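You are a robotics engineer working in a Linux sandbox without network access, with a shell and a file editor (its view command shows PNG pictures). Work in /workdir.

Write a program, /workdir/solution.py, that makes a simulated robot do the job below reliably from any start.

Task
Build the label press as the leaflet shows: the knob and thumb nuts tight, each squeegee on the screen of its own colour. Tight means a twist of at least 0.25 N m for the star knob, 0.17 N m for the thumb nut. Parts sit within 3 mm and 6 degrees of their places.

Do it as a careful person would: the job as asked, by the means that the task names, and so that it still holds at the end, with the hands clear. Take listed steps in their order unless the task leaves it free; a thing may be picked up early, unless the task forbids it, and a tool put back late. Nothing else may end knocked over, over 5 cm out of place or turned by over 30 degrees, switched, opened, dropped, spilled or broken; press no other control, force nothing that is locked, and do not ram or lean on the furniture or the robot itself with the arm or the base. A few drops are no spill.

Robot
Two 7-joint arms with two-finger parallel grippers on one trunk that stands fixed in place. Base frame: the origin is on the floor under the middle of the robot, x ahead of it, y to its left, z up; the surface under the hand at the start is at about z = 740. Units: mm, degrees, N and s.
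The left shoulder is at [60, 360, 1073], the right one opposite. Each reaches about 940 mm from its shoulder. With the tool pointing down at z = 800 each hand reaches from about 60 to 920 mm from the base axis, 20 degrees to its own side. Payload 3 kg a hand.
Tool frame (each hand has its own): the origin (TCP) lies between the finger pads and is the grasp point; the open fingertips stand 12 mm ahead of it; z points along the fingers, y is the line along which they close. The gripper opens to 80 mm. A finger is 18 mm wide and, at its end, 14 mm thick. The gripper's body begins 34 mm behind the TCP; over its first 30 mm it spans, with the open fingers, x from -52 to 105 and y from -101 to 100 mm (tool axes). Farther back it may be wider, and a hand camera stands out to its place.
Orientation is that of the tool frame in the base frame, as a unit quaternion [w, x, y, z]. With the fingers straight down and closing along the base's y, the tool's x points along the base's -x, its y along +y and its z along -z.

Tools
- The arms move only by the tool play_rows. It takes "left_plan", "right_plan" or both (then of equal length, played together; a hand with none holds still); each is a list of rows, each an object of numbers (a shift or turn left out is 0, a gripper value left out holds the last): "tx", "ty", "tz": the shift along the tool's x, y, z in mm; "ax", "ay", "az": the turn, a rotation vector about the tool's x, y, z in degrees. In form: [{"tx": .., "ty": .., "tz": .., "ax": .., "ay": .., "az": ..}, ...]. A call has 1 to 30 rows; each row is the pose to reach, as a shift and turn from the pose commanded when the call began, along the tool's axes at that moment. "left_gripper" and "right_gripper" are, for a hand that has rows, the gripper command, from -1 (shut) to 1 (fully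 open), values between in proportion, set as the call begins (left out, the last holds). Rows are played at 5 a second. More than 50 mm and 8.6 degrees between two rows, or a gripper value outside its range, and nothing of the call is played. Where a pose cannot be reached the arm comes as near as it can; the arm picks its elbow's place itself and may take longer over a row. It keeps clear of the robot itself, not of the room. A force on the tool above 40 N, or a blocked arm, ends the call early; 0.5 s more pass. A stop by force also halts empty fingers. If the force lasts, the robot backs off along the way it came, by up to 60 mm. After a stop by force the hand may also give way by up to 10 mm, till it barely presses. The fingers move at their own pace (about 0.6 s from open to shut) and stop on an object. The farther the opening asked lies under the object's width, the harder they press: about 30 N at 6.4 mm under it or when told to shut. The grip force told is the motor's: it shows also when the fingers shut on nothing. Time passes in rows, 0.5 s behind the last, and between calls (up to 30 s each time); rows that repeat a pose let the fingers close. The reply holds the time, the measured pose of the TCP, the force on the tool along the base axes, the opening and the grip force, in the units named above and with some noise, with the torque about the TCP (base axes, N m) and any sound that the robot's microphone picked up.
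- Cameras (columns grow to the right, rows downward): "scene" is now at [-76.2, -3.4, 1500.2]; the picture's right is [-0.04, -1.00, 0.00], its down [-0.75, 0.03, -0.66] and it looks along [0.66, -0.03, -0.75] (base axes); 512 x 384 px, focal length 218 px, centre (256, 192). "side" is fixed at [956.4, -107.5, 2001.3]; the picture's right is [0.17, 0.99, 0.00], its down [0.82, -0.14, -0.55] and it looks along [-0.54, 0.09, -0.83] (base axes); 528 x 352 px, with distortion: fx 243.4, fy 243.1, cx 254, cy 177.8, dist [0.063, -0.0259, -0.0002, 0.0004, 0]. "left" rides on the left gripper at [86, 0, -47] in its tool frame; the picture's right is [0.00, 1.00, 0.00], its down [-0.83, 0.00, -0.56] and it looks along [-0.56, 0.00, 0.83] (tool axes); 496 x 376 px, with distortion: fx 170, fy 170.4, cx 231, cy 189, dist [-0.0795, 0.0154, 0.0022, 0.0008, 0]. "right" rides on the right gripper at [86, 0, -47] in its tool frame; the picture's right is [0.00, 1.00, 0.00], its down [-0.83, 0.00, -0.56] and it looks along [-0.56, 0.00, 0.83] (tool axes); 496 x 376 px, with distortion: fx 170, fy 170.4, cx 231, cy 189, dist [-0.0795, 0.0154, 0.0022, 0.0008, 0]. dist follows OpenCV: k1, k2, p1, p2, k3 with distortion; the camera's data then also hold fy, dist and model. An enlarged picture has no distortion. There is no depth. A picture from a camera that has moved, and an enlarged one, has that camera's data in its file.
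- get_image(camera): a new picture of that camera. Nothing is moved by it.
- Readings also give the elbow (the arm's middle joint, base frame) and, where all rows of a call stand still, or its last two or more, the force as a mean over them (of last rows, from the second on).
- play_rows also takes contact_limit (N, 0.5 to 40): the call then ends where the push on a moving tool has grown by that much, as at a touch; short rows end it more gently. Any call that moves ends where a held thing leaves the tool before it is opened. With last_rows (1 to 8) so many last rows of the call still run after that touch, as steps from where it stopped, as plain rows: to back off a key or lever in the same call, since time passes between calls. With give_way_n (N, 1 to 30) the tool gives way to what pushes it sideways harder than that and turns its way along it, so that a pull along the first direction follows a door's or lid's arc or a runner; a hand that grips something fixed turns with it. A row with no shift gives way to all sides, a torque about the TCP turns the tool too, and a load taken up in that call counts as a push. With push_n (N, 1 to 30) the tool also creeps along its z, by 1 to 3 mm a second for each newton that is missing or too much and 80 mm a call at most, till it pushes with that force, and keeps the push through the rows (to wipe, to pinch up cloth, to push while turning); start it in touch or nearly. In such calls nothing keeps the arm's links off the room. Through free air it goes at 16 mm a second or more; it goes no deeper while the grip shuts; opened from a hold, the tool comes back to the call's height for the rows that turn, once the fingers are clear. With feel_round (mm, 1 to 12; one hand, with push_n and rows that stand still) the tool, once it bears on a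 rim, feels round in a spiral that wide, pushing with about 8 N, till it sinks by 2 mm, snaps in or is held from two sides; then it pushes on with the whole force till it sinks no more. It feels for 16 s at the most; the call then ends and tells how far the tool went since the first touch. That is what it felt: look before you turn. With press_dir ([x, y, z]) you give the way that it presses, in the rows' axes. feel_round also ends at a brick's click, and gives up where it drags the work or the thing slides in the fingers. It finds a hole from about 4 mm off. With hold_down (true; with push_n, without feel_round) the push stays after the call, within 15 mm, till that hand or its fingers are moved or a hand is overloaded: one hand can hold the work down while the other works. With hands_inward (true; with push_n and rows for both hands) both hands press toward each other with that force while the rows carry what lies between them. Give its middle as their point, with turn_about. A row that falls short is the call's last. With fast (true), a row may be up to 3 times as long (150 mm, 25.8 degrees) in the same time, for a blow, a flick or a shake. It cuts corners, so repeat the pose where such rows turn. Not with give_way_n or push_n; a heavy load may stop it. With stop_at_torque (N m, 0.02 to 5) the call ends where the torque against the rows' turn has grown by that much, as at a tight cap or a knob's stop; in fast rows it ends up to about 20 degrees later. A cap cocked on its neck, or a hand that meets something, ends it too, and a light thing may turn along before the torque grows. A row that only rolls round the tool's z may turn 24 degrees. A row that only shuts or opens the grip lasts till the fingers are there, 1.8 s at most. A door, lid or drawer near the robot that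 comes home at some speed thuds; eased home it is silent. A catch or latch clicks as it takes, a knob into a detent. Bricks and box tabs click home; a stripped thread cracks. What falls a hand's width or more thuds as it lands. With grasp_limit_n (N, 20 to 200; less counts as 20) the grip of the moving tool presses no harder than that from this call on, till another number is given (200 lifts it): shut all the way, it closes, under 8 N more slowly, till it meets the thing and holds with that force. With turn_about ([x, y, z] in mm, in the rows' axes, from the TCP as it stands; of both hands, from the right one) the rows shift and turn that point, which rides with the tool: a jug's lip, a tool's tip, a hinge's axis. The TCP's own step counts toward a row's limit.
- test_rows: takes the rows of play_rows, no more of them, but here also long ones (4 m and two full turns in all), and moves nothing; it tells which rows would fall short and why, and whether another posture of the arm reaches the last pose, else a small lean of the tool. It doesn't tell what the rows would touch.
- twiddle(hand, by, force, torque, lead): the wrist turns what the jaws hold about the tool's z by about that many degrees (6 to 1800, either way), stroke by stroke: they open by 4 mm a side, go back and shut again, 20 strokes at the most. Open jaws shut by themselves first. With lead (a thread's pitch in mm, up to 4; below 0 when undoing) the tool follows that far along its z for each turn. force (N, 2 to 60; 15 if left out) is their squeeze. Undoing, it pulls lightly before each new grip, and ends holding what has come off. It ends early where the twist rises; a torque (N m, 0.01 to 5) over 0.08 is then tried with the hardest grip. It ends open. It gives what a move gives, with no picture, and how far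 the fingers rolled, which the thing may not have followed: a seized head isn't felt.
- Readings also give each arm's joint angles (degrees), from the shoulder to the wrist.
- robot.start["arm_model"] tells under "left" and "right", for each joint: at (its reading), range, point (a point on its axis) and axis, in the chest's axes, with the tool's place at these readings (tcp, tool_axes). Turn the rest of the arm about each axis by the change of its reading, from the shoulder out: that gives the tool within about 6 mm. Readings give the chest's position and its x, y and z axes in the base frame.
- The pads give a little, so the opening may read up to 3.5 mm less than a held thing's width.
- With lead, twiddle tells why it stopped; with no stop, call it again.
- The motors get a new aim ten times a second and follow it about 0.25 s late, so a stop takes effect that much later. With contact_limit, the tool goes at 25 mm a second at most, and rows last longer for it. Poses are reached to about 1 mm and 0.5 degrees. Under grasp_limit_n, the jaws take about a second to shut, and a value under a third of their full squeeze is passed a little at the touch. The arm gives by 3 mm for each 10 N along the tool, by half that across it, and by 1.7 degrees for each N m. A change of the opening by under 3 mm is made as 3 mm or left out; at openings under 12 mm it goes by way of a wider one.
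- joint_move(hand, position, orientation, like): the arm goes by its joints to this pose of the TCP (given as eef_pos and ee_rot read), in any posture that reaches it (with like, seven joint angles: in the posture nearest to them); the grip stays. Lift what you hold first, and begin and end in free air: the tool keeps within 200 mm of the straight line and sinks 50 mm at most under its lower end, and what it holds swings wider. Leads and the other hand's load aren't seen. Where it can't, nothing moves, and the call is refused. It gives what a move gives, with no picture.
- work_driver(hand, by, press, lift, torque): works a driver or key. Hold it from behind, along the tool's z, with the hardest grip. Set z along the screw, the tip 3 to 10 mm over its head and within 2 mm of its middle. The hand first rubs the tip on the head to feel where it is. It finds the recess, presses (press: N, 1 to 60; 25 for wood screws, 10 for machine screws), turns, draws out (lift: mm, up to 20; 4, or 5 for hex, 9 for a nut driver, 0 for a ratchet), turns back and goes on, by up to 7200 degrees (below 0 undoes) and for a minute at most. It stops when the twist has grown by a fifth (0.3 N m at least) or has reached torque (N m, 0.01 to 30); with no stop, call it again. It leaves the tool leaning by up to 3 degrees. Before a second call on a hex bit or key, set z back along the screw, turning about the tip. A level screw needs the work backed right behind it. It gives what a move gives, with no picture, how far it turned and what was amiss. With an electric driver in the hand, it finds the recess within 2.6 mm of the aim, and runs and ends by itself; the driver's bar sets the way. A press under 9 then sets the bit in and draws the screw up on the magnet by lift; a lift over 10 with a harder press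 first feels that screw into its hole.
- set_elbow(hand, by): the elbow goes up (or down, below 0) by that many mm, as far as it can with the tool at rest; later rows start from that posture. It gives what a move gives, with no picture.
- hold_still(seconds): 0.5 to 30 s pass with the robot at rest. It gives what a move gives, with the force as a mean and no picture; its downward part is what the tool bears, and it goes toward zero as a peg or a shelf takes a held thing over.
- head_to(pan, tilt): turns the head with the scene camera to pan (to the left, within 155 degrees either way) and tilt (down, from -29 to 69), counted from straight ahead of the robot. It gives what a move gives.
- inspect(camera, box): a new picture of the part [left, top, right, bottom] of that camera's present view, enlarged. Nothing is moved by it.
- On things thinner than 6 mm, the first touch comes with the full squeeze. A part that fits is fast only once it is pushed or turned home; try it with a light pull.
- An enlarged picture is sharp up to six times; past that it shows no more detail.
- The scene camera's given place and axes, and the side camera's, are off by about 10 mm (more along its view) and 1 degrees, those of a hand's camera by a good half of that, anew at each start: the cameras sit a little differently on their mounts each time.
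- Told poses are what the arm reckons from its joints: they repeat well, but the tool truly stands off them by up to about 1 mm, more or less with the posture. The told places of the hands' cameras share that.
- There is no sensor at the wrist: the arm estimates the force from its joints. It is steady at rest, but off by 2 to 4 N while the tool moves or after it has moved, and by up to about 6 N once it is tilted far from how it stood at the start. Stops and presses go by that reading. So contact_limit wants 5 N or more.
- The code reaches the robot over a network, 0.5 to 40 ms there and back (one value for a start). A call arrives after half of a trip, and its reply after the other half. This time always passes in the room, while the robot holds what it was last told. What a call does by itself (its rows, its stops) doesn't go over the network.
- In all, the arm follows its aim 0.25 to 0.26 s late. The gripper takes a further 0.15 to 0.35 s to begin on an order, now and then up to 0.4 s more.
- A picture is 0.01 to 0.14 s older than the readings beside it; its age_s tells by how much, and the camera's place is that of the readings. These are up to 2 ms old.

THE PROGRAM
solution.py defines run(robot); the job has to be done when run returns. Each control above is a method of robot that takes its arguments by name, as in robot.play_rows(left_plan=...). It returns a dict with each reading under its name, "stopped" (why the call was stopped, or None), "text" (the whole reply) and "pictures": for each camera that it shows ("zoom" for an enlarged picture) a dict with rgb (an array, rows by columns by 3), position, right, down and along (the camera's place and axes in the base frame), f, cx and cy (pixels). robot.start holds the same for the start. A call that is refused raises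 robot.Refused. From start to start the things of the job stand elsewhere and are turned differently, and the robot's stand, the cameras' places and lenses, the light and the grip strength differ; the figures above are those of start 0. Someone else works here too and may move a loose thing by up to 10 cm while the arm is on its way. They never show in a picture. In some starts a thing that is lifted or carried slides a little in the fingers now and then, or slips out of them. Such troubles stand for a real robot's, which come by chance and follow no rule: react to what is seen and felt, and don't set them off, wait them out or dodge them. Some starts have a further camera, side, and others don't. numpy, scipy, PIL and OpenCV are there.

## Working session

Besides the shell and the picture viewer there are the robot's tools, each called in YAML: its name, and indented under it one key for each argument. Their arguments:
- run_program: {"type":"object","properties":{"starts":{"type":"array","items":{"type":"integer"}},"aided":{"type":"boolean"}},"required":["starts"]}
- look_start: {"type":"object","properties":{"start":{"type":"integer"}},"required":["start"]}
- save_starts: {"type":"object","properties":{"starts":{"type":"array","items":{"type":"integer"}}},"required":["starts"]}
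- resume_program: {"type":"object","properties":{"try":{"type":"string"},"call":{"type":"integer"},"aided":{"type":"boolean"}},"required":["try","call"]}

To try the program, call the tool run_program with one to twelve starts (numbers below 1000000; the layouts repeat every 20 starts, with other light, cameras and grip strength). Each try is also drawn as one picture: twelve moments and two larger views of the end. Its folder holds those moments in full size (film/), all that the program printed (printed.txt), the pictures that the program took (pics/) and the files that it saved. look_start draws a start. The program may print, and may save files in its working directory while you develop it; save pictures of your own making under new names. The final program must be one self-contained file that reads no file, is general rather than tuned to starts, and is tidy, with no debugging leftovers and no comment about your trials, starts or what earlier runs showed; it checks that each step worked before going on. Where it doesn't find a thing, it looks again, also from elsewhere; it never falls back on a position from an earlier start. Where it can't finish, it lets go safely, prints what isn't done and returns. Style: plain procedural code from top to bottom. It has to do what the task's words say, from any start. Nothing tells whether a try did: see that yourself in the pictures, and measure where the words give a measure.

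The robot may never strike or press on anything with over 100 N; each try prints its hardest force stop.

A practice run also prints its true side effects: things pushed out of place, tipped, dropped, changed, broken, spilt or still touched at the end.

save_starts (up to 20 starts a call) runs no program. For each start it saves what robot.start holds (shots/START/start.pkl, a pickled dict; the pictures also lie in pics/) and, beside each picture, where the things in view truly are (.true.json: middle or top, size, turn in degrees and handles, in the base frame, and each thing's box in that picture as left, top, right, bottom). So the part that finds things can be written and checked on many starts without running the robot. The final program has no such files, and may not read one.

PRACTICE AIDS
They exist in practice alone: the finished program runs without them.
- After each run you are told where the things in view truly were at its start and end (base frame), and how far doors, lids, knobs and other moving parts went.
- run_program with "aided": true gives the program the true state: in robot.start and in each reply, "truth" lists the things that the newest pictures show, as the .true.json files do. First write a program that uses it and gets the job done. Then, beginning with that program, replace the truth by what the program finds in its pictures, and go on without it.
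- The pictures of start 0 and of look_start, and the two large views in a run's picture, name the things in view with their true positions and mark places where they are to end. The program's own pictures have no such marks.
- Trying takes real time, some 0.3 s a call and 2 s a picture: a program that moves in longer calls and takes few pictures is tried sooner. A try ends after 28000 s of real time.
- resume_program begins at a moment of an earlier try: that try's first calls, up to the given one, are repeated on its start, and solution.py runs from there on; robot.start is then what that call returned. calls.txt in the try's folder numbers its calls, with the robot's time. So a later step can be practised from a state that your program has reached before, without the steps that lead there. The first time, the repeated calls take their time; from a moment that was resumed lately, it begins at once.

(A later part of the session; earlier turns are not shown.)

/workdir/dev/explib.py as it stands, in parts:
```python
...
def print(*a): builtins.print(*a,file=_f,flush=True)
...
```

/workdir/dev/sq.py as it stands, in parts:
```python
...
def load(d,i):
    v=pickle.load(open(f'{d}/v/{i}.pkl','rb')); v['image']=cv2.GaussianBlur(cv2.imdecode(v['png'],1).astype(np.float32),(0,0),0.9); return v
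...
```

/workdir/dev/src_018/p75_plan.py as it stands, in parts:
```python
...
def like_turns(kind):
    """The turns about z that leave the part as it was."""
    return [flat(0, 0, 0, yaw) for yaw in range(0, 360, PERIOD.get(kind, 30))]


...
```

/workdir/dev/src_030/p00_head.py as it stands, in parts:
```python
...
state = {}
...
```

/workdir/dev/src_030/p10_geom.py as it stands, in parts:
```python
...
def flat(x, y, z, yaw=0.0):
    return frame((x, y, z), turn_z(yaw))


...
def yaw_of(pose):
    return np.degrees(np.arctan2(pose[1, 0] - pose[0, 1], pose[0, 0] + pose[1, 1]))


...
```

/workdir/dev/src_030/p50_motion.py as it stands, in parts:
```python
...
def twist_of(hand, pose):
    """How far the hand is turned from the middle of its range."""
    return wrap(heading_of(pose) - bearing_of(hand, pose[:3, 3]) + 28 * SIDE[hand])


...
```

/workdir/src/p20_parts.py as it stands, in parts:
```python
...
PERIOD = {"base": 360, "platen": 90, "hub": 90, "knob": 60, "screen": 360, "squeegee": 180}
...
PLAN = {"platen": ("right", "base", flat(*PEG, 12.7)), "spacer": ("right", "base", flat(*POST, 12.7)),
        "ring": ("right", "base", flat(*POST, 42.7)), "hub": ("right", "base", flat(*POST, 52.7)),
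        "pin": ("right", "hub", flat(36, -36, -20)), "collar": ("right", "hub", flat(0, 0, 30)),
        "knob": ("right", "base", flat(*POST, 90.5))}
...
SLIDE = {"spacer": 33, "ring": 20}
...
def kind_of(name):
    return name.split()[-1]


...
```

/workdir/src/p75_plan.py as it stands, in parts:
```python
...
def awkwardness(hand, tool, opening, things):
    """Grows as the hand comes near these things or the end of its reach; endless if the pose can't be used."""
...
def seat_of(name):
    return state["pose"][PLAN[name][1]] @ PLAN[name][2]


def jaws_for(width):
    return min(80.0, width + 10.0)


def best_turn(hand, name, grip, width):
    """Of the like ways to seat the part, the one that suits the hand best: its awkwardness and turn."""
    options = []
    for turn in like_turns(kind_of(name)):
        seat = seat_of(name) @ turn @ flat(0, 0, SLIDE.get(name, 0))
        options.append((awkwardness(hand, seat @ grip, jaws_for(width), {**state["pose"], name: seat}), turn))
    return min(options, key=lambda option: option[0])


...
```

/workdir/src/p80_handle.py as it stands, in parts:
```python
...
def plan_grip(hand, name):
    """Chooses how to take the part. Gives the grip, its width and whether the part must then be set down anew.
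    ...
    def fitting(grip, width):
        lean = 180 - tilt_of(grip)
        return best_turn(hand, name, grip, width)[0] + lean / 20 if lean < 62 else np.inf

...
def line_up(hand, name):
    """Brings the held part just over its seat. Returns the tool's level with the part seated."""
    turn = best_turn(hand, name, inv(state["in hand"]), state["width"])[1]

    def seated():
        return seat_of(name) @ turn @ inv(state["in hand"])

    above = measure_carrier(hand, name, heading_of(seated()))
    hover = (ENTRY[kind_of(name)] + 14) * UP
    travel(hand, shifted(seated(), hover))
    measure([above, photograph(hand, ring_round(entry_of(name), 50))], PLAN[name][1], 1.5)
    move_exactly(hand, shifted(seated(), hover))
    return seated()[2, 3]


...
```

```bash
cd /workdir; cp -r src dev/src_031; python3 - <<'E'
def sub(p,a,b):
    s=open(p).read(); assert s.count(a)==1,(p,a); open(p,'w').write(s.replace(a,b))
sub('src/p75_plan.py','''def best_turn(hand, name, grip, width):
    """Of the like ways to seat the part, the one that suits the hand best: its awkwardness and turn."""
    options = []
    for turn in like_turns(kind_of(name)):
        seat = seat_of(name) @ turn @ flat(0, 0, SLIDE.get(name, 0))
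        options.append((awkwardness(hand, seat @ grip, jaws_for(width), {**state["pose"], name: seat}), turn))
''','''def best_turn(hand, name, grip, width, lying):
    """Of the like ways to seat the part, the one that suits the hand best: its cost and turn.

    A square part is not turned from the way it was lying without need.
    """
    options = []
    for turn in like_turns(kind_of(name)):
        seat = seat_of(name) @ turn @ flat(0, 0, SLIDE.get(name, 0))
        cost = awkwardness(hand, seat @ grip, jaws_for(width), {**state["pose"], name: seat})
        if PERIOD.get(kind_of(name)) == 90 and abs(yaw_of(inv(lying) @ seat)) > 45:
            cost += 2.0
        options.append((cost, turn))
''')
sub('src/p80_handle.py','best_turn(hand, name, grip, width)[0]','best_turn(hand, name, grip, width, pose)[0]')
sub('src/p80_handle.py','''    turn = best_turn(hand, name, inv(state["in hand"]), state["width"])[1]
''','''    turn = best_turn(hand, name, inv(state["in hand"]), state["width"], state["taken_at"] @ state["in hand"])[1]
''')
E
cat > dev/turn.py <<'E'
import pickle,glob,numpy as np
exec(''.join(open(f).read() for f in sorted(glob.glob('/workdir/src/p*.py'))))
for d in sorted(glob.glob('/workdir/runs/028_*')+glob.glob('/workdir/runs/030_*')):
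    o=[]
    for f in glob.glob(d+'/state_*.pkl'):
        s=pickle.load(open(f,'rb')); name=[n for n in PLAN if n not in s['fitted']][0]
        if name not in('platen','hub'): continue
        state.update(s); state['tried']=[]; P=state['pose'][name]
        for k in range(3):
            g,w,_=plan_grip('right',name); c,t=best_turn('right',name,g,w,P); S=seat_of(name)@t
            o.append(f"{name[0]}{k} {awkwardness('right',P@g,jaws_for(w),state['pose']):.2f}+{c:.2f} t{twist_of('right',S@g):.0f}"+('!' if abs(yaw_of(inv(P)@S))>45 else ''))
            state['tried'].append(P@g)
    print(d[-2:],' | '.join(sorted(o)))
E
python3 dev/turn.py
```

```text
61 p0 0.29+0.30 t-63 | p1 0.30+0.31 t27 | p2 0.42+0.73 t-153
62 h0 0.28+0.38 t-10 | h1 0.34+0.42 t80 | h2 0.33+0.46 t-100 | p0 0.29+0.30 t-62 | p1 0.30+0.31 t28 | p2 0.44+0.71 t-152
63 h0 0.28+0.40 t-8 | h1 0.35+0.44 t82 | h2 0.32+0.48 t-98 | p0 0.29+0.30 t-59 | p1 0.31+0.31 t31 | p2 0.43+0.69 t-149
65 h0 0.28+0.38 t-7 | h1 0.31+0.45 t-97 | h2 0.36+0.42 t83 | p0 0.29+0.30 t-58 | p1 0.31+0.31 t32 | p2 0.42+0.68 t-148
66 h0 0.28+0.41 t-2 | h1 0.31+0.46 t-92 | h2 0.36+0.45 t88 | p0 0.29+0.29 t-51 | p1 0.31+0.31 t39 | p2 0.40+0.61 t-141
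68 h0 0.28+0.38 t-21 | h1 0.36+0.40 t69 | h2 0.31+0.50 t-111 | p0 0.30+0.31 t-74 | p1 0.31+0.31 t16 | p2 0.79+0.46 t106
69 h0 0.28+0.38 t-10 | h1 0.35+0.42 t80 | h2 0.32+0.46 t-100 | p0 0.29+0.30 t-62 | p1 0.30+0.31 t28 | p2 0.43+0.72 t-152
71 h0 0.28+0.40 t-18 | h1 0.37+0.43 t72 | h2 0.31+0.51 t-108 | p0 0.29+0.31 t-71 | p1 0.31+0.31 t19 | p2 0.40+0.82 t-161
73 h0 0.28+0.41 t-6 | h1 0.31+0.47 t-96 | h2 0.37+0.44 t84 | p0 0.30+0.30 t-56 | p1 0.31+0.31 t34 | p2 0.41+0.66 t-146
75 h0 0.28+0.38 t-2 | h1 0.31+0.44 t-92 | h2 0.37+0.43 t88 | p0 0.29+0.29 t-52 | p1 0.31+0.31 t38 | p2 0.40+0.62 t-142
78 h0 0.28+0.38 t-8 | h1 0.35+0.42 t82 | h2 0.32+0.46 t-98 | p0 0.29+0.30 t-60 | p1 0.30+0.31 t30 | p2 0.43+0.69 t-150
79 h0 0.28+0.38 t-2 | h1 0.30+0.44 t-92 | h2 0.38+0.43 t88 | p0 0.30+0.29 t-52 | p1 0.32+0.31 t38 | p2 0.39+0.62 t-142
69 h0 0.28+0.41 t-11 | h1 0.35+0.44 t79 | h2 0.32+0.49 t-101 | p0 0.29+0.30 t-62 | p1 0.30+0.31 t28 | p2 0.43+0.72 t-152
71 h0 0.28+0.41 t-18 | h1 0.37+0.43 t72 | h2 0.31+0.51 t-108 | p0 0.29+0.31 t-71 | p1 0.31+0.31 t19 | p2 0.40+0.82 t-161
73 h0 0.28+0.38 t-6 | h1 0.31+0.45 t-96 | h2 0.37+0.42 t84 | p0 0.30+0.30 t-56 | p1 0.31+0.31 t34 | p2 0.41+0.66 t-146
75 h0 0.28+0.38 t-3 | h1 0.31+0.44 t-93 | h2 0.37+0.43 t87 | p0 0.29+0.29 t-52 | p1 0.31+0.31 t38 | p2 0.40+0.62 t-142
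80 h0 0.28+0.38 t-7 | h1 0.31+0.45 t-97 | h2 0.37+0.42 t83 | p0 0.29+0.30 t-59 | p1 0.31+0.31 t31 | p2 0.40+0.68 t-149
84 h0 0.28+0.38 t-18 | h1 0.35+0.40 t72 | h2 0.32+0.49 t-108 | p0 0.29+0.31 t-71 | p1 0.30+0.31 t19 | p2 0.75+0.48 t109
87 h0 0.28+0.41 t-12 | h1 0.36+0.43 t78 | h2 0.31+0.49 t-102 | p0 0.29+0.30 t-63 | p1 0.31+0.31 t27 | p2 0.41+0.73 t-153
90 h0 0.28+0.38 t-3 | h1 0.32+0.44 t-93 | h2 0.34+0.43 t87 | p0 0.29+0.29 t-53 | p1 0.30+0.31 t37 | p2 0.43+0.63 t-143
92 h0 0.28+0.41 t-11 | h1 0.31+0.49 t-101 | h2 0.36+0.44 t79 | p0 0.29+0.30 t-62 | p1 0.31+0.31 t28 | p2 0.40+0.72 t-152
94 h0 0.28+0.41 t-2 | h1 0.31+0.46 t-92 | h2 0.36+0.45 t88 | p0 0.29+0.29 t-51 | p1 0.31+0.31 t39 | p2 0.42+0.61 t-141
96 h0 0.28+0.40 t-9 | h1 0.35+0.42 t81 | h2 0.32+0.46 t-99 | p0 0.29+0.30 t-60 | p1 0.31+0.31 t30 | p2 0.42+0.70 t-150
97 h0 0.28+0.38 t-8 | h1 0.30+0.46 t-98 | h2 0.38+0.42 t82 | p0 0.29+0.30 t-59 | p1 0.32+0.31 t31 | p2 0.39+0.69 t-149
```

```bash
cd /workdir && ls src dev | head -80 && cat src/p*.py > /tmp/new.py && diff /tmp/new.py solution.py; wc -l solution.py; cmp solution.py dev/solution_031.py
```

```text
dev:
all.png
ba.py
drops.py
e1.py
e2.py
e3.py
e4.py
explib.py
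f1.py
f2.py
f2a.txt
f2b.txt
feas.py
g1.py
g2.py
g3.py
g4.py
g5.py
h1.py
h1.txt
h2.pkl
h2.py
jm.py
lay.py
m.png
m2.png
mk.sh
mkstate.py
mont.py
mounts.pkl
multi.py
nuts.pkl
nuts.py
off.py
offset.py
orth.py
pf.py
quick.py
show.py
skew.py
skew2.py
solution_031.py
sq.py
sq2.py
src_018
src_019
src_022
src_028
src_030
src_031
state_831.pkl
sum.sh
sup.py
t1.py
t2.py
t3.py
t4.py
t5.py
t6.py
topple.py
turn.py
vis.py
wrap.py
x_skew.py
x_trim.py
zb2.py
zbias.py

src:
p00_head.py
p10_geom.py
p20_parts.py
p30_edges.py
p40_fit.py
p50_motion.py
p60_camera.py
p70_find.py
p75_plan.py
p80_handle.py
952,956c952,953
< def best_turn(hand, name, grip, width, lying):
<     """Of the like ways to seat the part, the one that suits the hand best: its cost and turn.
< 
<     A square part is not turned from the way it was lying without need.
<     """
---
> def best_turn(hand, name, grip, width):
>     """Of the like ways to seat the part, the one that suits the hand best: its awkwardness and turn."""
960,963c957
<         cost = awkwardness(hand, seat @ grip, jaws_for(width), {**state["pose"], name: seat})
<         if PERIOD.get(kind_of(name)) == 90 and abs(yaw_of(inv(lying) @ seat)) > 45:
<             cost += 2.0
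<         options.append((cost, turn))
---
>         options.append((awkwardness(hand, seat @ grip, jaws_for(width), {**state["pose"], name: seat}), turn))
1135c1129
<         return best_turn(hand, name, grip, width, pose)[0] + lean / 20 if lean < 62 else np.inf
---
>         return best_turn(hand, name, grip, width)[0] + lean / 20 if lean < 62 else np.inf
1203c1197
<     turn = best_turn(hand, name, inv(state["in hand"]), state["width"], state["taken_at"] @ state["in hand"])[1]
---
>     turn = best_turn(hand, name, inv(state["in hand"]), state["width"])[1]
1445 solution.py
```

```bash
cd /workdir && cat src/p*.py > solution.py && python3 -m py_compile solution.py && awk 'length>120' solution.py | wc -l && grep -n "truth\|open(\|pickle\|imwrite" solution.py | head
```

```text
0
```

run_program:
  starts: [112,113,114,115,116,117,118,119,120,121,122,123]

```text
start 112: the program ran to its end; ended at 2188 s after 1259 calls; force stops 0; side effects: none; picture: runs/032_start112/film.png
truly, at the start (base frame, mm): press base middle [652.0, -13.0, 793.0], turned -91.0 degrees; label platen middle [709.0, -449.0, 771.0], turned -90.0 degrees; spacer tube middle [619.0, -459.0, 764.0], turned -90.0 degrees; brass ring middle [534.0, -239.0, 754.0], turned -90.0 degrees; white collar middle [534.0, -309.0, 753.0], turned -90.0 degrees; cross hub middle [662.0, -304.0, 764.0], turned -90.0 degrees; lock pin middle [539.0, -459.0, 774.0], turned -90.0 degrees; black label screen middle [707.0, 426.0, 762.0], turned -89.0 degrees; black label squeegee middle [669.0, 211.0, 769.0], turned 1.0 degrees; red label screen middle [710.0, 308.0, 762.0], turned -89.0 degrees; red label squeegee middle [749.0, 213.0, 769.0], turned 1.0 degrees; yellow label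 screen middle [541.0, 422.0, 762.0], turned -89.0 degrees; yellow label squeegee middle [509.0, 207.0, 769.0], turned 1.0 degrees; blue label screen middle [544.0, 304.0, 762.0], turned -89.0 degrees; blue label squeegee middle [589.0, 209.0, 769.0], turned 1.0 degrees; star knob middle [529.0, -384.0, 759.0], turned -90.0 degrees
truly, at the end (base frame, mm): press base middle [528.0, -10.0, 793.0], turned -82.0 degrees; label platen middle [456.0, -20.0, 775.0], turned -82.0 degrees; spacer tube middle [578.0, -2.0, 768.0], turned -51.0 degrees; brass ring middle [578.0, -2.0, 788.0], turned -80.0 degrees; white collar middle [578.0, -2.0, 827.0], turned -53.0 degrees; cross hub middle [578.0, -2.0, 808.0], turned -82.0 degrees; lock pin middle [547.0, -42.0, 796.0], turned -82.0 degrees; black label screen middle [483.0, -13.0, 814.0], turned -83.0 degrees; black label squeegee middle [417.0, -20.0, 835.0], turned -83.0 degrees; red label screen middle [591.0, -97.0, 814.0], turned 8.0 degrees; red label squeegee middle [599.0, -163.0, 835.0], turned 8.0 degrees; yellow label screen middle [672.0, 10.0, 814.0], turned 97.0 degrees; yellow label squeegee middle [738.0, 18.0, 835.0], turned 97.0 degrees; blue label screen middle [565.0, 93.0, 814.0], turned -172.0 degrees; blue label squeegee middle [555.0, 157.0, 835.0], turned 8.0 degrees; star knob middle [578.0, -3.0, 841.0], turned -133.0 degrees
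red nut: the right hand was stopped in row 4 (right hand): the held thing left the tool; the commanded pose is now the measured one
The label press is built.

start 113: the program ran to its end; ended at 1923 s after 1071 calls; force stops 0; side effects: none; picture: runs/032_start113/film.png
truly, at the start (base frame, mm): press base middle [643.0, 2.0, 793.0], turned -59.0 degrees; label platen middle [741.0, -433.0, 771.0], turned -88.0 degrees; spacer tube middle [652.0, -446.0, 764.0], turned -88.0 degrees; brass ring middle [559.0, -229.0, 754.0], turned -88.0 degrees; white collar middle [561.0, -299.0, 753.0], turned -88.0 degrees; cross hub middle [689.0, -290.0, 764.0], turned -88.0 degrees; lock pin middle [572.0, -449.0, 774.0], turned -88.0 degrees; black label screen middle [695.0, 432.0, 762.0], turned -86.0 degrees; black label squeegee middle [666.0, 215.0, 769.0], turned 4.0 degrees; red label screen middle [703.0, 314.0, 762.0], turned -86.0 degrees; red label squeegee middle [746.0, 221.0, 769.0], turned 4.0 degrees; yellow label screen middle [529.0, 421.0, 762.0], turned -86.0 degrees; yellow label squeegee middle [506.0, 205.0, 769.0], turned 4.0 degrees; blue label screen middle [537.0, 303.0, 762.0], turned -86.0 degrees; blue label squeegee middle [586.0, 210.0, 769.0], turned 4.0 degrees; star knob middle [559.0, -374.0, 759.0], turned -88.0 degrees
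truly, at the end (base frame, mm): press base middle [528.0, -6.0, 793.0], turned -76.0 degrees; label platen middle [457.0, -24.0, 775.0], turned -75.0 degrees; brass ring middle [577.0, 7.0, 788.0], turned -85.0 degrees; white collar middle [577.0, 7.0, 827.0], turned -82.0 degrees; cross hub middle [576.0, 6.0, 808.0], turned -75.0 degrees; lock pin middle [551.0, -38.0, 796.0], turned -43.0 degrees; black label screen middle [484.0, -19.0, 814.0], turned -75.0 degrees; black label squeegee middle [420.0, -37.0, 835.0], turned -75.0 degrees; red label screen middle [601.0, -87.0, 814.0], turned 15.0 degrees; red label squeegee middle [617.0, -150.0, 835.0], turned 15.0 degrees; yellow label screen middle [669.0, 31.0, 814.0], turned 105.0 degrees; yellow label squeegee middle [733.0, 48.0, 835.0], turned 105.0 degrees; blue label screen middle [551.0, 98.0, 814.0], turned -164.0 degrees; blue label squeegee middle [533.0, 161.0, 835.0], turned 16.0 degrees; star knob middle [576.0, 6.0, 841.0], turned -70.0 degrees; thumb nut middle [593.0, -56.0, 819.0], turned -29.0 degrees
knob: the knob is not where it was
The label press is built.

start 114: the program ran to its end; ended at 2001 s after 1151 calls; force stops 0; side effects: none; picture: runs/032_start114/film.png
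truly, at the start (base frame, mm): press base middle [612.0, 17.0, 793.0], turned -58.0 degrees; label platen middle [730.0, -406.0, 771.0], turned -88.0 degrees; spacer tube middle [641.0, -419.0, 764.0], turned -88.0 degrees; brass ring middle [550.0, -201.0, 754.0], turned -88.0 degrees; white collar middle [552.0, -271.0, 753.0], turned -88.0 degrees; cross hub middle [680.0, -262.0, 764.0], turned -88.0 degrees; lock pin middle [561.0, -421.0, 774.0], turned -88.0 degrees; black label screen middle [700.0, 420.0, 762.0], turned -89.0 degrees; black label squeegee middle [660.0, 206.0, 769.0], turned 1.0 degrees; red label screen middle [702.0, 302.0, 762.0], turned -89.0 degrees; red label squeegee middle [740.0, 207.0, 769.0], turned 1.0 degrees; yellow label screen middle [534.0, 418.0, 762.0], turned -89.0 degrees; yellow label squeegee middle [500.0, 203.0, 769.0], turned 1.0 degrees; blue label screen middle [536.0, 300.0, 762.0], turned -89.0 degrees; blue label squeegee middle [580.0, 204.0, 769.0], turned 1.0 degrees; star knob middle [549.0, -346.0, 759.0], turned -88.0 degrees
truly, at the end (base frame, mm): press base middle [527.0, -9.0, 793.0], turned -73.0 degrees; label platen middle [457.0, -30.0, 775.0], turned -73.0 degrees; spacer tube middle [575.0, 6.0, 768.0], turned -41.0 degrees; brass ring middle [575.0, 6.0, 788.0], turned -72.0 degrees; white collar middle [575.0, 6.0, 827.0], turned -73.0 degrees; cross hub middle [575.0, 6.0, 808.0], turned -74.0 degrees; lock pin middle [551.0, -39.0, 796.0], turned -72.0 degrees; black label screen middle [484.0, -21.0, 814.0], turned -74.0 degrees; black label squeegee middle [420.0, -39.0, 835.0], turned -73.0 degrees; red label screen middle [602.0, -87.0, 814.0], turned 16.0 degrees; red label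 squeegee middle [620.0, -150.0, 835.0], turned 16.0 degrees; yellow label screen middle [667.0, 33.0, 814.0], turned 106.0 degrees; yellow label squeegee middle [730.0, 50.0, 835.0], turned 106.0 degrees; blue label screen middle [549.0, 97.0, 814.0], turned -164.0 degrees; blue label squeegee middle [529.0, 160.0, 835.0], turned 16.0 degrees; star knob middle [575.0, 6.0, 841.0], turned -123.0 degrees
The label press is built.

start 115: the program ran to its end; ended at 2226 s after 1251 calls; force stops 0; side effects: none; picture: runs/032_start115/film.png
truly, at the start (base frame, mm): press base middle [602.0, 25.0, 793.0], turned -65.0 degrees; label platen middle [732.0, -418.0, 771.0], turned -86.0 degrees; spacer tube middle [643.0, -435.0, 764.0], turned -86.0 degrees; brass ring middle [542.0, -222.0, 754.0], turned -86.0 degrees; white collar middle [547.0, -291.0, 753.0], turned -86.0 degrees; cross hub middle [674.0, -277.0, 764.0], turned -86.0 degrees; lock pin middle [563.0, -441.0, 774.0], turned -86.0 degrees; black label screen middle [698.0, 426.0, 762.0], turned -95.0 degrees; black label squeegee middle [636.0, 217.0, 769.0], turned -5.0 degrees; red label screen middle [687.0, 309.0, 762.0], turned -95.0 degrees; red label squeegee middle [716.0, 210.0, 769.0], turned -5.0 degrees; yellow label screen middle [532.0, 441.0, 762.0], turned -95.0 degrees; yellow label squeegee middle [477.0, 231.0, 769.0], turned -5.0 degrees; blue label screen middle [522.0, 323.0, 762.0], turned -95.0 degrees; blue label squeegee middle [556.0, 224.0, 769.0], turned -5.0 degrees; star knob middle [547.0, -367.0, 759.0], turned -86.0 degrees
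truly, at the end (base frame, mm): press base middle [527.0, -3.0, 793.0], turned -74.0 degrees; label platen middle [457.0, -23.0, 775.0], turned -74.0 degrees; spacer tube middle [576.0, 11.0, 768.0], turned -34.0 degrees; brass ring middle [576.0, 10.0, 788.0], turned -70.0 degrees; white collar middle [576.0, 11.0, 827.0], turned -70.0 degrees; cross hub middle [575.0, 10.0, 808.0], turned -75.0 degrees; lock pin middle [550.0, -33.0, 796.0], turned -40.0 degrees; black label screen middle [483.0, -15.0, 814.0], turned -75.0 degrees; black label squeegee middle [419.0, -32.0, 835.0], turned -74.0 degrees; red label screen middle [600.0, -82.0, 814.0], turned 16.0 degrees; red label squeegee middle [619.0, -145.0, 835.0], turned 16.0 degrees; yellow label screen middle [668.0, 36.0, 814.0], turned 106.0 degrees; yellow label squeegee middle [731.0, 53.0, 835.0], turned -75.0 degrees; blue label screen middle [550.0, 103.0, 814.0], turned -165.0 degrees; blue label squeegee middle [531.0, 166.0, 835.0], turned 15.0 degrees; star knob middle [575.0, 10.0, 841.0], turned -118.0 degrees
blue screen: the left hand was stopped in row 4 (left hand): the held thing left the tool; the commanded pose is now the measured one
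The label press is built.

start 116: the program ran to its end; ended at 2026 s after 1156 calls; force stops 0; side effects: none; picture: runs/032_start116/film.png
truly, at the start (base frame, mm): press base middle [652.0, -45.0, 793.0], turned -67.0 degrees; label platen middle [728.0, -443.0, 771.0], turned -93.0 degrees; spacer tube middle [637.0, -448.0, 764.0], turned -93.0 degrees; brass ring middle [565.0, -223.0, 754.0], turned -93.0 degrees; white collar middle [561.0, -293.0, 753.0], turned -93.0 degrees; cross hub middle [689.0, -295.0, 764.0], turned -93.0 degrees; lock pin middle [558.0, -443.0, 774.0], turned -93.0 degrees; black label screen middle [681.0, 438.0, 762.0], turned -82.0 degrees; black label squeegee middle [669.0, 220.0, 769.0], turned 8.0 degrees; red label screen middle [698.0, 321.0, 762.0], turned -82.0 degrees; red label squeegee middle [748.0, 231.0, 769.0], turned 8.0 degrees; yellow label screen middle [517.0, 414.0, 762.0], turned -82.0 degrees; yellow label squeegee middle [510.0, 197.0, 769.0], turned 8.0 degrees; blue label screen middle [533.0, 297.0, 762.0], turned -82.0 degrees; blue label squeegee middle [589.0, 208.0, 769.0], turned 8.0 degrees; star knob middle [552.0, -368.0, 759.0], turned -93.0 degrees
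truly, at the end (base frame, mm): press base middle [529.0, -20.0, 793.0], turned -82.0 degrees; label platen middle [456.0, -30.0, 775.0], turned -82.0 degrees; spacer tube middle [579.0, -14.0, 768.0], turned -55.0 degrees; brass ring middle [578.0, -13.0, 788.0], turned -149.0 degrees; white collar middle [578.0, -13.0, 827.0], turned -56.0 degrees; cross hub middle [578.0, -13.0, 808.0], turned -82.0 degrees; lock pin middle [548.0, -54.0, 796.0], turned -68.0 degrees; black label screen middle [484.0, -26.0, 814.0], turned -82.0 degrees; black label squeegee middle [419.0, -34.0, 835.0], turned -82.0 degrees; red label screen middle [592.0, -108.0, 814.0], turned 8.0 degrees; red label squeegee middle [601.0, -174.0, 835.0], turned 8.0 degrees; yellow label screen middle [674.0, 0.0, 814.0], turned 98.0 degrees; yellow label squeegee middle [739.0, 9.0, 835.0], turned 98.0 degrees; blue label screen middle [566.0, 81.0, 814.0], turned -172.0 degrees; blue label squeegee middle [556.0, 146.0, 835.0], turned 8.0 degrees; star knob middle [578.0, -13.0, 841.0], turned -142.0 degrees
ring: the ring is not where it was
The label press is built.

start 117: the program ran to its end; ended at 2475 s after 1420 calls; force stops 0; side effects: none; picture: runs/032_start117/film.png
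truly, at the start (base frame, mm): press base middle [593.0, 23.0, 793.0], turned -91.0 degrees; label platen middle [738.0, -435.0, 771.0], turned -83.0 degrees; spacer tube middle [650.0, -456.0, 764.0], turned -83.0 degrees; brass ring middle [541.0, -247.0, 754.0], turned -83.0 degrees; white collar middle [549.0, -316.0, 753.0], turned -83.0 degrees; cross hub middle [675.0, -297.0, 764.0], turned -83.0 degrees; lock pin middle [571.0, -465.0, 774.0], turned -83.0 degrees; black label screen middle [684.0, 440.0, 762.0], turned -88.0 degrees; black label squeegee middle [650.0, 224.0, 769.0], turned 2.0 degrees; red label screen middle [689.0, 322.0, 762.0], turned -88.0 degrees; red label squeegee middle [730.0, 227.0, 769.0], turned 2.0 degrees; yellow label screen middle [519.0, 433.0, 762.0], turned -88.0 degrees; yellow label squeegee middle [490.0, 217.0, 769.0], turned 2.0 degrees; blue label screen middle [523.0, 315.0, 762.0], turned -88.0 degrees; blue label squeegee middle [570.0, 221.0, 769.0], turned 2.0 degrees; star knob middle [552.0, -391.0, 759.0], turned -83.0 degrees
truly, at the end (base frame, mm): press base middle [531.0, -4.0, 793.0], turned -81.0 degrees; label platen middle [458.0, -16.0, 775.0], turned -81.0 degrees; spacer tube middle [581.0, 4.0, 768.0], turned -44.0 degrees; brass ring middle [581.0, 5.0, 788.0], turned -79.0 degrees; white collar middle [580.0, 4.0, 827.0], turned -75.0 degrees; cross hub middle [580.0, 4.0, 808.0], turned -81.0 degrees; lock pin middle [551.0, -38.0, 796.0], turned -75.0 degrees; black label screen middle [486.0, -11.0, 814.0], turned -81.0 degrees; black label squeegee middle [421.0, -20.0, 835.0], turned -81.0 degrees; red label screen middle [596.0, -90.0, 814.0], turned 9.0 degrees; red label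 squeegee middle [607.0, -155.0, 835.0], turned 9.0 degrees; yellow label screen middle [674.0, 19.0, 814.0], turned 99.0 degrees; yellow label squeegee middle [739.0, 30.0, 835.0], turned -82.0 degrees; blue label screen middle [565.0, 99.0, 814.0], turned -171.0 degrees; blue label squeegee middle [554.0, 164.0, 835.0], turned 9.0 degrees; star knob middle [581.0, 4.0, 841.0], turned -130.0 degrees
yellow nut: the right hand was stopped in row 5 (right hand): the held thing left the tool; the commanded pose is now the measured one
yellow nut: the yellow nut is not where it was
yellow nut: the right hand was stopped in row 4 (right hand): the held thing left the tool; the commanded pose is now the measured one
The label press is built.

start 118: the program ran to its end; ended at 2232 s after 1225 calls; force stops 0; side effects: none; picture: runs/032_start118/film.png
truly, at the start (base frame, mm): press base middle [600.0, -22.0, 793.0], turned -95.0 degrees; label platen middle [722.0, -398.0, 771.0], turned -91.0 degrees; spacer tube middle [631.0, -405.0, 764.0], turned -91.0 degrees; brass ring middle [552.0, -183.0, 754.0], turned -91.0 degrees; white collar middle [550.0, -253.0, 753.0], turned -91.0 degrees; cross hub middle [678.0, -252.0, 764.0], turned -91.0 degrees; lock pin middle [551.0, -403.0, 774.0], turned -91.0 degrees; black label screen middle [687.0, 417.0, 762.0], turned -85.0 degrees; black label squeegee middle [661.0, 200.0, 769.0], turned 5.0 degrees; red label screen middle [696.0, 299.0, 762.0], turned -85.0 degrees; red label squeegee middle [741.0, 207.0, 769.0], turned 5.0 degrees; yellow label screen middle [521.0, 404.0, 762.0], turned -85.0 degrees; yellow label squeegee middle [502.0, 187.0, 769.0], turned 5.0 degrees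; blue label screen middle [531.0, 286.0, 762.0], turned -85.0 degrees; blue label squeegee middle [581.0, 194.0, 769.0], turned 5.0 degrees; star knob middle [543.0, -328.0, 759.0], turned -91.0 degrees
truly, at the end (base frame, mm): press base middle [528.0, -29.0, 793.0], turned -84.0 degrees; label platen middle [455.0, -36.0, 775.0], turned -84.0 degrees; spacer tube middle [578.0, -24.0, 768.0], turned -55.0 degrees; brass ring middle [578.0, -24.0, 788.0], turned -93.0 degrees; white collar middle [578.0, -23.0, 827.0], turned -48.0 degrees; cross hub middle [578.0, -23.0, 808.0], turned -85.0 degrees; lock pin middle [546.0, -62.0, 796.0], turned -56.0 degrees; black label screen middle [483.0, -32.0, 814.0], turned -84.0 degrees; black label squeegee middle [417.0, -37.0, 835.0], turned -85.0 degrees; red label screen middle [587.0, -118.0, 814.0], turned 5.0 degrees; red label squeegee middle [594.0, -184.0, 835.0], turned -174.0 degrees; yellow label screen middle [674.0, -15.0, 814.0], turned 95.0 degrees; yellow label squeegee middle [740.0, -9.0, 835.0], turned -85.0 degrees; blue label screen middle [570.0, 72.0, 814.0], turned -175.0 degrees; blue label squeegee middle [563.0, 137.0, 835.0], turned 5.0 degrees; star knob middle [578.0, -24.0, 841.0], turned -136.0 degrees
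red squeegee: the left hand was stopped in row 4 (left hand): the held thing left the tool; the commanded pose is now the measured one
The label press is built.

start 119: the program ran to its end; ended at 1852 s after 1028 calls; force stops 0; side effects: none; picture: runs/032_start119/film.png
truly, at the start (base frame, mm): press base middle [645.0, 44.0, 793.0], turned -74.0 degrees; label platen middle [739.0, -435.0, 771.0], turned -85.0 degrees; spacer tube middle [650.0, -454.0, 764.0], turned -85.0 degrees; brass ring middle [545.0, -242.0, 754.0], turned -85.0 degrees; white collar middle [552.0, -312.0, 753.0], turned -85.0 degrees; cross hub middle [679.0, -295.0, 764.0], turned -85.0 degrees; lock pin middle [570.0, -461.0, 774.0], turned -85.0 degrees; black label screen middle [686.0, 445.0, 762.0], turned -85.0 degrees; black label squeegee middle [663.0, 228.0, 769.0], turned 5.0 degrees; red label screen middle [697.0, 328.0, 762.0], turned -85.0 degrees; red label squeegee middle [743.0, 235.0, 769.0], turned 5.0 degrees; yellow label screen middle [521.0, 429.0, 762.0], turned -85.0 degrees; yellow label squeegee middle [504.0, 213.0, 769.0], turned 5.0 degrees; blue label screen middle [532.0, 312.0, 762.0], turned -85.0 degrees; blue label squeegee middle [584.0, 220.0, 769.0], turned 5.0 degrees; star knob middle [554.0, -387.0, 759.0], turned -85.0 degrees
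truly, at the end (base frame, mm): press base middle [527.0, 0.0, 793.0], turned -74.0 degrees; label platen middle [457.0, -20.0, 775.0], turned -73.0 degrees; spacer tube middle [575.0, 15.0, 768.0], turned -38.0 degrees; brass ring middle [575.0, 14.0, 788.0], turned -74.0 degrees; white collar middle [576.0, 14.0, 827.0], turned -77.0 degrees; cross hub middle [576.0, 15.0, 808.0], turned -74.0 degrees; lock pin middle [551.0, -29.0, 796.0], turned -69.0 degrees; black label screen middle [484.0, -12.0, 814.0], turned -74.0 degrees; black label squeegee middle [421.0, -30.0, 835.0], turned -74.0 degrees; red label screen middle [602.0, -78.0, 814.0], turned 16.0 degrees; red label squeegee middle [620.0, -141.0, 835.0], turned 16.0 degrees; yellow label screen middle [668.0, 40.0, 814.0], turned 106.0 degrees; yellow label squeegee middle [731.0, 59.0, 835.0], turned 106.0 degrees; blue label screen middle [550.0, 106.0, 814.0], turned -164.0 degrees; blue label squeegee middle [532.0, 169.0, 835.0], turned 17.0 degrees; star knob middle [575.0, 15.0, 841.0], turned -150.0 degrees
black screen: the black screen is not where it was
The label press is built.

start 120: the program ran to its end; ended at 1730 s after 982 calls; force stops 0; side effects: none; picture: runs/032_start120/film.png
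truly, at the start (base frame, mm): press base middle [660.0, -7.0, 793.0], turned -72.0 degrees; label platen middle [737.0, -408.0, 771.0], turned -85.0 degrees; spacer tube middle [648.0, -425.0, 764.0], turned -85.0 degrees; brass ring middle [544.0, -213.0, 754.0], turned -85.0 degrees; white collar middle [550.0, -283.0, 753.0], turned -85.0 degrees; cross hub middle [677.0, -267.0, 764.0], turned -85.0 degrees; lock pin middle [568.0, -432.0, 774.0], turned -85.0 degrees; black label screen middle [693.0, 423.0, 762.0], turned -84.0 degrees; black label squeegee middle [674.0, 206.0, 769.0], turned 6.0 degrees; red label screen middle [706.0, 306.0, 762.0], turned -84.0 degrees; red label squeegee middle [753.0, 215.0, 769.0], turned 6.0 degrees; yellow label screen middle [528.0, 405.0, 762.0], turned -84.0 degrees; yellow label squeegee middle [515.0, 188.0, 769.0], turned 6.0 degrees; blue label screen middle [541.0, 288.0, 762.0], turned -84.0 degrees; blue label squeegee middle [594.0, 197.0, 769.0], turned 6.0 degrees; star knob middle [552.0, -358.0, 759.0], turned -85.0 degrees
truly, at the end (base frame, mm): press base middle [525.0, -24.0, 793.0], turned -81.0 degrees; label platen middle [452.0, -34.0, 775.0], turned -81.0 degrees; spacer tube middle [575.0, -16.0, 768.0], turned -47.0 degrees; brass ring middle [575.0, -16.0, 788.0], turned -78.0 degrees; white collar middle [575.0, -16.0, 827.0], turned -78.0 degrees; cross hub middle [575.0, -16.0, 808.0], turned -82.0 degrees; lock pin middle [545.0, -56.0, 796.0], turned -47.0 degrees; black label screen middle [481.0, -30.0, 814.0], turned -82.0 degrees; black label squeegee middle [416.0, -40.0, 835.0], turned -82.0 degrees; red label screen middle [589.0, -111.0, 814.0], turned 8.0 degrees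; red label squeegee middle [598.0, -176.0, 835.0], turned 8.0 degrees; yellow label screen middle [670.0, -2.0, 814.0], turned 98.0 degrees; yellow label squeegee middle [735.0, 8.0, 835.0], turned 98.0 degrees; blue label screen middle [562.0, 78.0, 814.0], turned -172.0 degrees; blue label squeegee middle [552.0, 143.0, 835.0], turned 8.0 degrees; star knob middle [575.0, -16.0, 841.0], turned -128.0 degrees
The label press is built.

start 121: the program ran to its end; ended at 2027 s after 1175 calls; force stops 0; side effects: none; picture: runs/032_start121/film.png
truly, at the start (base frame, mm): press base middle [674.0, -4.0, 793.0], turned -75.0 degrees; label platen middle [718.0, -407.0, 771.0], turned -90.0 degrees; spacer tube middle [627.0, -416.0, 764.0], turned -90.0 degrees; brass ring middle [544.0, -195.0, 754.0], turned -90.0 degrees; white collar middle [544.0, -265.0, 753.0], turned -90.0 degrees; cross hub middle [672.0, -261.0, 764.0], turned -90.0 degrees; lock pin middle [547.0, -415.0, 774.0], turned -90.0 degrees; black label screen middle [695.0, 423.0, 762.0], turned -91.0 degrees; black label squeegee middle [648.0, 210.0, 769.0], turned -1.0 degrees; red label screen middle [693.0, 305.0, 762.0], turned -91.0 degrees; red label squeegee middle [728.0, 209.0, 769.0], turned -1.0 degrees; yellow label screen middle [529.0, 426.0, 762.0], turned -91.0 degrees; yellow label squeegee middle [488.0, 213.0, 769.0], turned -1.0 degrees; blue label screen middle [527.0, 308.0, 762.0], turned -91.0 degrees; blue label squeegee middle [568.0, 211.0, 769.0], turned -1.0 degrees; star knob middle [538.0, -340.0, 759.0], turned -90.0 degrees
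truly, at the end (base frame, mm): press base middle [528.0, -8.0, 793.0], turned -84.0 degrees; label platen middle [455.0, -15.0, 775.0], turned -84.0 degrees; spacer tube middle [577.0, -3.0, 768.0], turned -54.0 degrees; brass ring middle [578.0, -4.0, 788.0], turned -94.0 degrees; white collar middle [579.0, -3.0, 827.0], turned -54.0 degrees; cross hub middle [578.0, -3.0, 808.0], turned -85.0 degrees; lock pin middle [546.0, -42.0, 796.0], turned -54.0 degrees; black label screen middle [483.0, -12.0, 814.0], turned -85.0 degrees; black label squeegee middle [417.0, -16.0, 835.0], turned -85.0 degrees; red label screen middle [587.0, -99.0, 814.0], turned 5.0 degrees; red label squeegee middle [592.0, -165.0, 835.0], turned 6.0 degrees; yellow label screen middle [673.0, 5.0, 814.0], turned 95.0 degrees; yellow label squeegee middle [739.0, 11.0, 835.0], turned -85.0 degrees; blue label screen middle [569.0, 92.0, 814.0], turned -175.0 degrees; blue label squeegee middle [563.0, 157.0, 835.0], turned 5.0 degrees; star knob middle [578.0, -3.0, 841.0], turned -129.0 degrees
The label press is built.

start 122: the program ran to its end; ended at 2274 s after 1294 calls; force stops 0; side effects: none; picture: runs/032_start122/film.png
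truly, at the start (base frame, mm): press base middle [657.0, -10.0, 793.0], turned -99.0 degrees; label platen middle [715.0, -402.0, 771.0], turned -95.0 degrees; spacer tube middle [624.0, -404.0, 764.0], turned -95.0 degrees; brass ring middle [559.0, -178.0, 754.0], turned -95.0 degrees; white collar middle [553.0, -248.0, 753.0], turned -95.0 degrees; cross hub middle [681.0, -254.0, 764.0], turned -95.0 degrees; lock pin middle [545.0, -397.0, 774.0], turned -95.0 degrees; black label screen middle [696.0, 451.0, 762.0], turned -83.0 degrees; black label squeegee middle [679.0, 233.0, 769.0], turned 7.0 degrees; red label screen middle [710.0, 334.0, 762.0], turned -83.0 degrees; red label squeegee middle [758.0, 243.0, 769.0], turned 7.0 degrees; yellow label screen middle [531.0, 431.0, 762.0], turned -83.0 degrees; yellow label squeegee middle [520.0, 214.0, 769.0], turned 7.0 degrees; blue label screen middle [545.0, 314.0, 762.0], turned -83.0 degrees; blue label squeegee middle [599.0, 224.0, 769.0], turned 7.0 degrees; star knob middle [541.0, -322.0, 759.0], turned -95.0 degrees
truly, at the end (base frame, mm): press base middle [529.0, -5.0, 793.0], turned -83.0 degrees; label platen middle [456.0, -13.0, 775.0], turned -83.0 degrees; spacer tube middle [579.0, 1.0, 768.0], turned -118.0 degrees; brass ring middle [578.0, 1.0, 788.0], turned -92.0 degrees; white collar middle [579.0, 2.0, 827.0], turned -58.0 degrees; cross hub middle [579.0, 1.0, 808.0], turned -84.0 degrees; lock pin middle [547.0, -38.0, 796.0], turned -58.0 degrees; black label screen middle [484.0, -9.0, 814.0], turned -84.0 degrees; black label squeegee middle [419.0, -15.0, 835.0], turned -84.0 degrees; red label screen middle [589.0, -93.0, 814.0], turned 6.0 degrees; red label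 squeegee middle [595.0, -159.0, 835.0], turned 6.0 degrees; yellow label screen middle [674.0, 11.0, 814.0], turned 96.0 degrees; yellow label squeegee middle [740.0, 18.0, 835.0], turned 96.0 degrees; blue label screen middle [569.0, 96.0, 814.0], turned -174.0 degrees; blue label squeegee middle [562.0, 161.0, 835.0], turned 6.0 degrees; star knob middle [578.0, 1.0, 841.0], turned -128.0 degrees
spacer: the spacer is not where it was
The label press is built.

start 123: the program ran to its end; ended at 2211 s after 1238 calls; force stops 0; side effects: none; picture: runs/032_start123/film.png
truly, at the start (base frame, mm): press base middle [604.0, 9.0, 793.0], turned -83.0 degrees; label platen middle [730.0, -422.0, 771.0], turned -92.0 degrees; spacer tube middle [640.0, -429.0, 764.0], turned -92.0 degrees; brass ring middle [562.0, -206.0, 754.0], turned -92.0 degrees; white collar middle [560.0, -276.0, 753.0], turned -92.0 degrees; cross hub middle [688.0, -276.0, 764.0], turned -92.0 degrees; lock pin middle [560.0, -427.0, 774.0], turned -92.0 degrees; black label screen middle [724.0, 450.0, 762.0], turned -90.0 degrees; black label squeegee middle [680.0, 236.0, 769.0], turned 0.0 degrees; red label screen middle [723.0, 332.0, 762.0], turned -90.0 degrees; red label squeegee middle [760.0, 235.0, 769.0], turned 0.0 degrees; yellow label screen middle [558.0, 451.0, 762.0], turned -90.0 degrees; yellow label squeegee middle [520.0, 237.0, 769.0], turned 0.0 degrees; blue label screen middle [557.0, 333.0, 762.0], turned -90.0 degrees; blue label squeegee middle [600.0, 236.0, 769.0], turned 0.0 degrees; star knob middle [552.0, -351.0, 759.0], turned -92.0 degrees
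truly, at the end (base frame, mm): press base middle [531.0, -4.0, 793.0], turned -80.0 degrees; label platen middle [458.0, -18.0, 775.0], turned -80.0 degrees; spacer tube middle [579.0, 5.0, 768.0], turned -51.0 degrees; brass ring middle [580.0, 5.0, 788.0], turned -88.0 degrees; white collar middle [580.0, 5.0, 827.0], turned -51.0 degrees; cross hub middle [580.0, 5.0, 808.0], turned -80.0 degrees; lock pin middle [551.0, -37.0, 796.0], turned -77.0 degrees; black label screen middle [486.0, -13.0, 814.0], turned -80.0 degrees; black label squeegee middle [421.0, -24.0, 835.0], turned -80.0 degrees; red label screen middle [597.0, -90.0, 814.0], turned 11.0 degrees; red label squeegee middle [609.0, -155.0, 835.0], turned 11.0 degrees; yellow label screen middle [674.0, 22.0, 814.0], turned 101.0 degrees; yellow label squeegee middle [739.0, 35.0, 835.0], turned 100.0 degrees; blue label screen middle [562.0, 98.0, 814.0], turned -169.0 degrees; blue label squeegee middle [548.0, 163.0, 835.0], turned 10.0 degrees; star knob middle [580.0, 5.0, 841.0], turned -127.0 degrees
The label press is built.
```

```bash
cd /workdir && cat dev/nuts.py && ls runs/032_start113 && ls runs/032_start113/film | head -20 && python3 dev/nuts.py 032 2>&1 | tail -15
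```

```text
import sys,glob,cv2,numpy as np
tiles=[]
for d in sorted(glob.glob(f'runs/{sys.argv[1]}_*')):
    C=[l.split() for l in open(d+'/calls.txt') if l[0].isdigit()]
    ids=[];n=0;cnt=[];k=-1;F=sorted(glob.glob(d+'/pics/*_zoom.png'),key=lambda f:int(f.split('/')[-1].split('_')[0]))
    for c in C:
        k+=c[3].startswith('inspect')
        if c[3].startswith('twiddle'): n+=1
        elif c[3].startswith('inspect') and n: ids.append(k); cnt.append(n); n=0
    print(d[-3:],cnt,end=' | ')
    for i in ids[-4:]:
        f=F[i:i+1]; im=cv2.resize(cv2.imread(f[0]),(192,146)) if f else np.zeros((146,192,3),np.uint8)
        cv2.putText(im,d[-3:],(2,14),0,.5,(255,255,255),1); tiles.append(im)
while len(tiles)%8: tiles.append(0*tiles[0])
cv2.imwrite('dev/m.png',np.vstack([np.hstack(tiles[i:i+8]) for i in range(0,len(tiles),8)]))
calls.txt
film
film.png
pics
printed.txt
solution.py
00_0s.png
01_49s.png
02_110s.png
03_189s.png
04_268s.png
05_415s.png
06_572s.png
07_954s.png
08_1117s.png
09_1383s.png
10_1618s.png
11_1923s.png
112 [5, 1, 1, 2, 1] | 113 [5, 1, 1, 1, 1] | 114 [5, 1, 1, 1, 2] | 115 [6, 1, 3, 4, 1] | 116 [5, 1, 1, 1, 1] | 117 [6, 2, 1, 1, 3] | 118 [8, 3, 1, 1, 1] | 119 [5, 1, 1, 1, 1] | 120 [5, 1, 1, 1, 1] | 121 [5, 1, 1, 2, 1] | 122 [5, 1, 4, 2, 4] | 123 [5, 3, 4, 1, 1] | 
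```

```bash
cd /workdir && for d in runs/032_start*; do echo "== $d"; cat $d/printed.txt | cut -c1-200; done; cp solution.py dev/solution_032.py; rm -rf dev/src_032; cp -r src dev/src_032
```

```text
== runs/032_start112
red nut: the right hand was stopped in row 4 (right hand): the held thing left the tool; the commanded pose is now the measured one
The label press is built.
== runs/032_start113
knob: the knob is not where it was
The label press is built.
== runs/032_start114
The label press is built.
== runs/032_start115
blue screen: the left hand was stopped in row 4 (left hand): the held thing left the tool; the commanded pose is now the measured one
The label press is built.
== runs/032_start116
ring: the ring is not where it was
The label press is built.
== runs/032_start117
yellow nut: the right hand was stopped in row 5 (right hand): the held thing left the tool; the commanded pose is now the measured one
yellow nut: the yellow nut is not where it was
yellow nut: the right hand was stopped in row 4 (right hand): the held thing left the tool; the commanded pose is now the measured one
The label press is built.
== runs/032_start118
red squeegee: the left hand was stopped in row 4 (left hand): the held thing left the tool; the commanded pose is now the measured one
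The label press is built.
== runs/032_start119
black screen: the black screen is not where it was
The label press is built.
== runs/032_start120
The label press is built.
== runs/032_start121
The label press is built.
== runs/032_start122
spacer: the spacer is not where it was
The label press is built.
== runs/032_start123
The label press is built.
```

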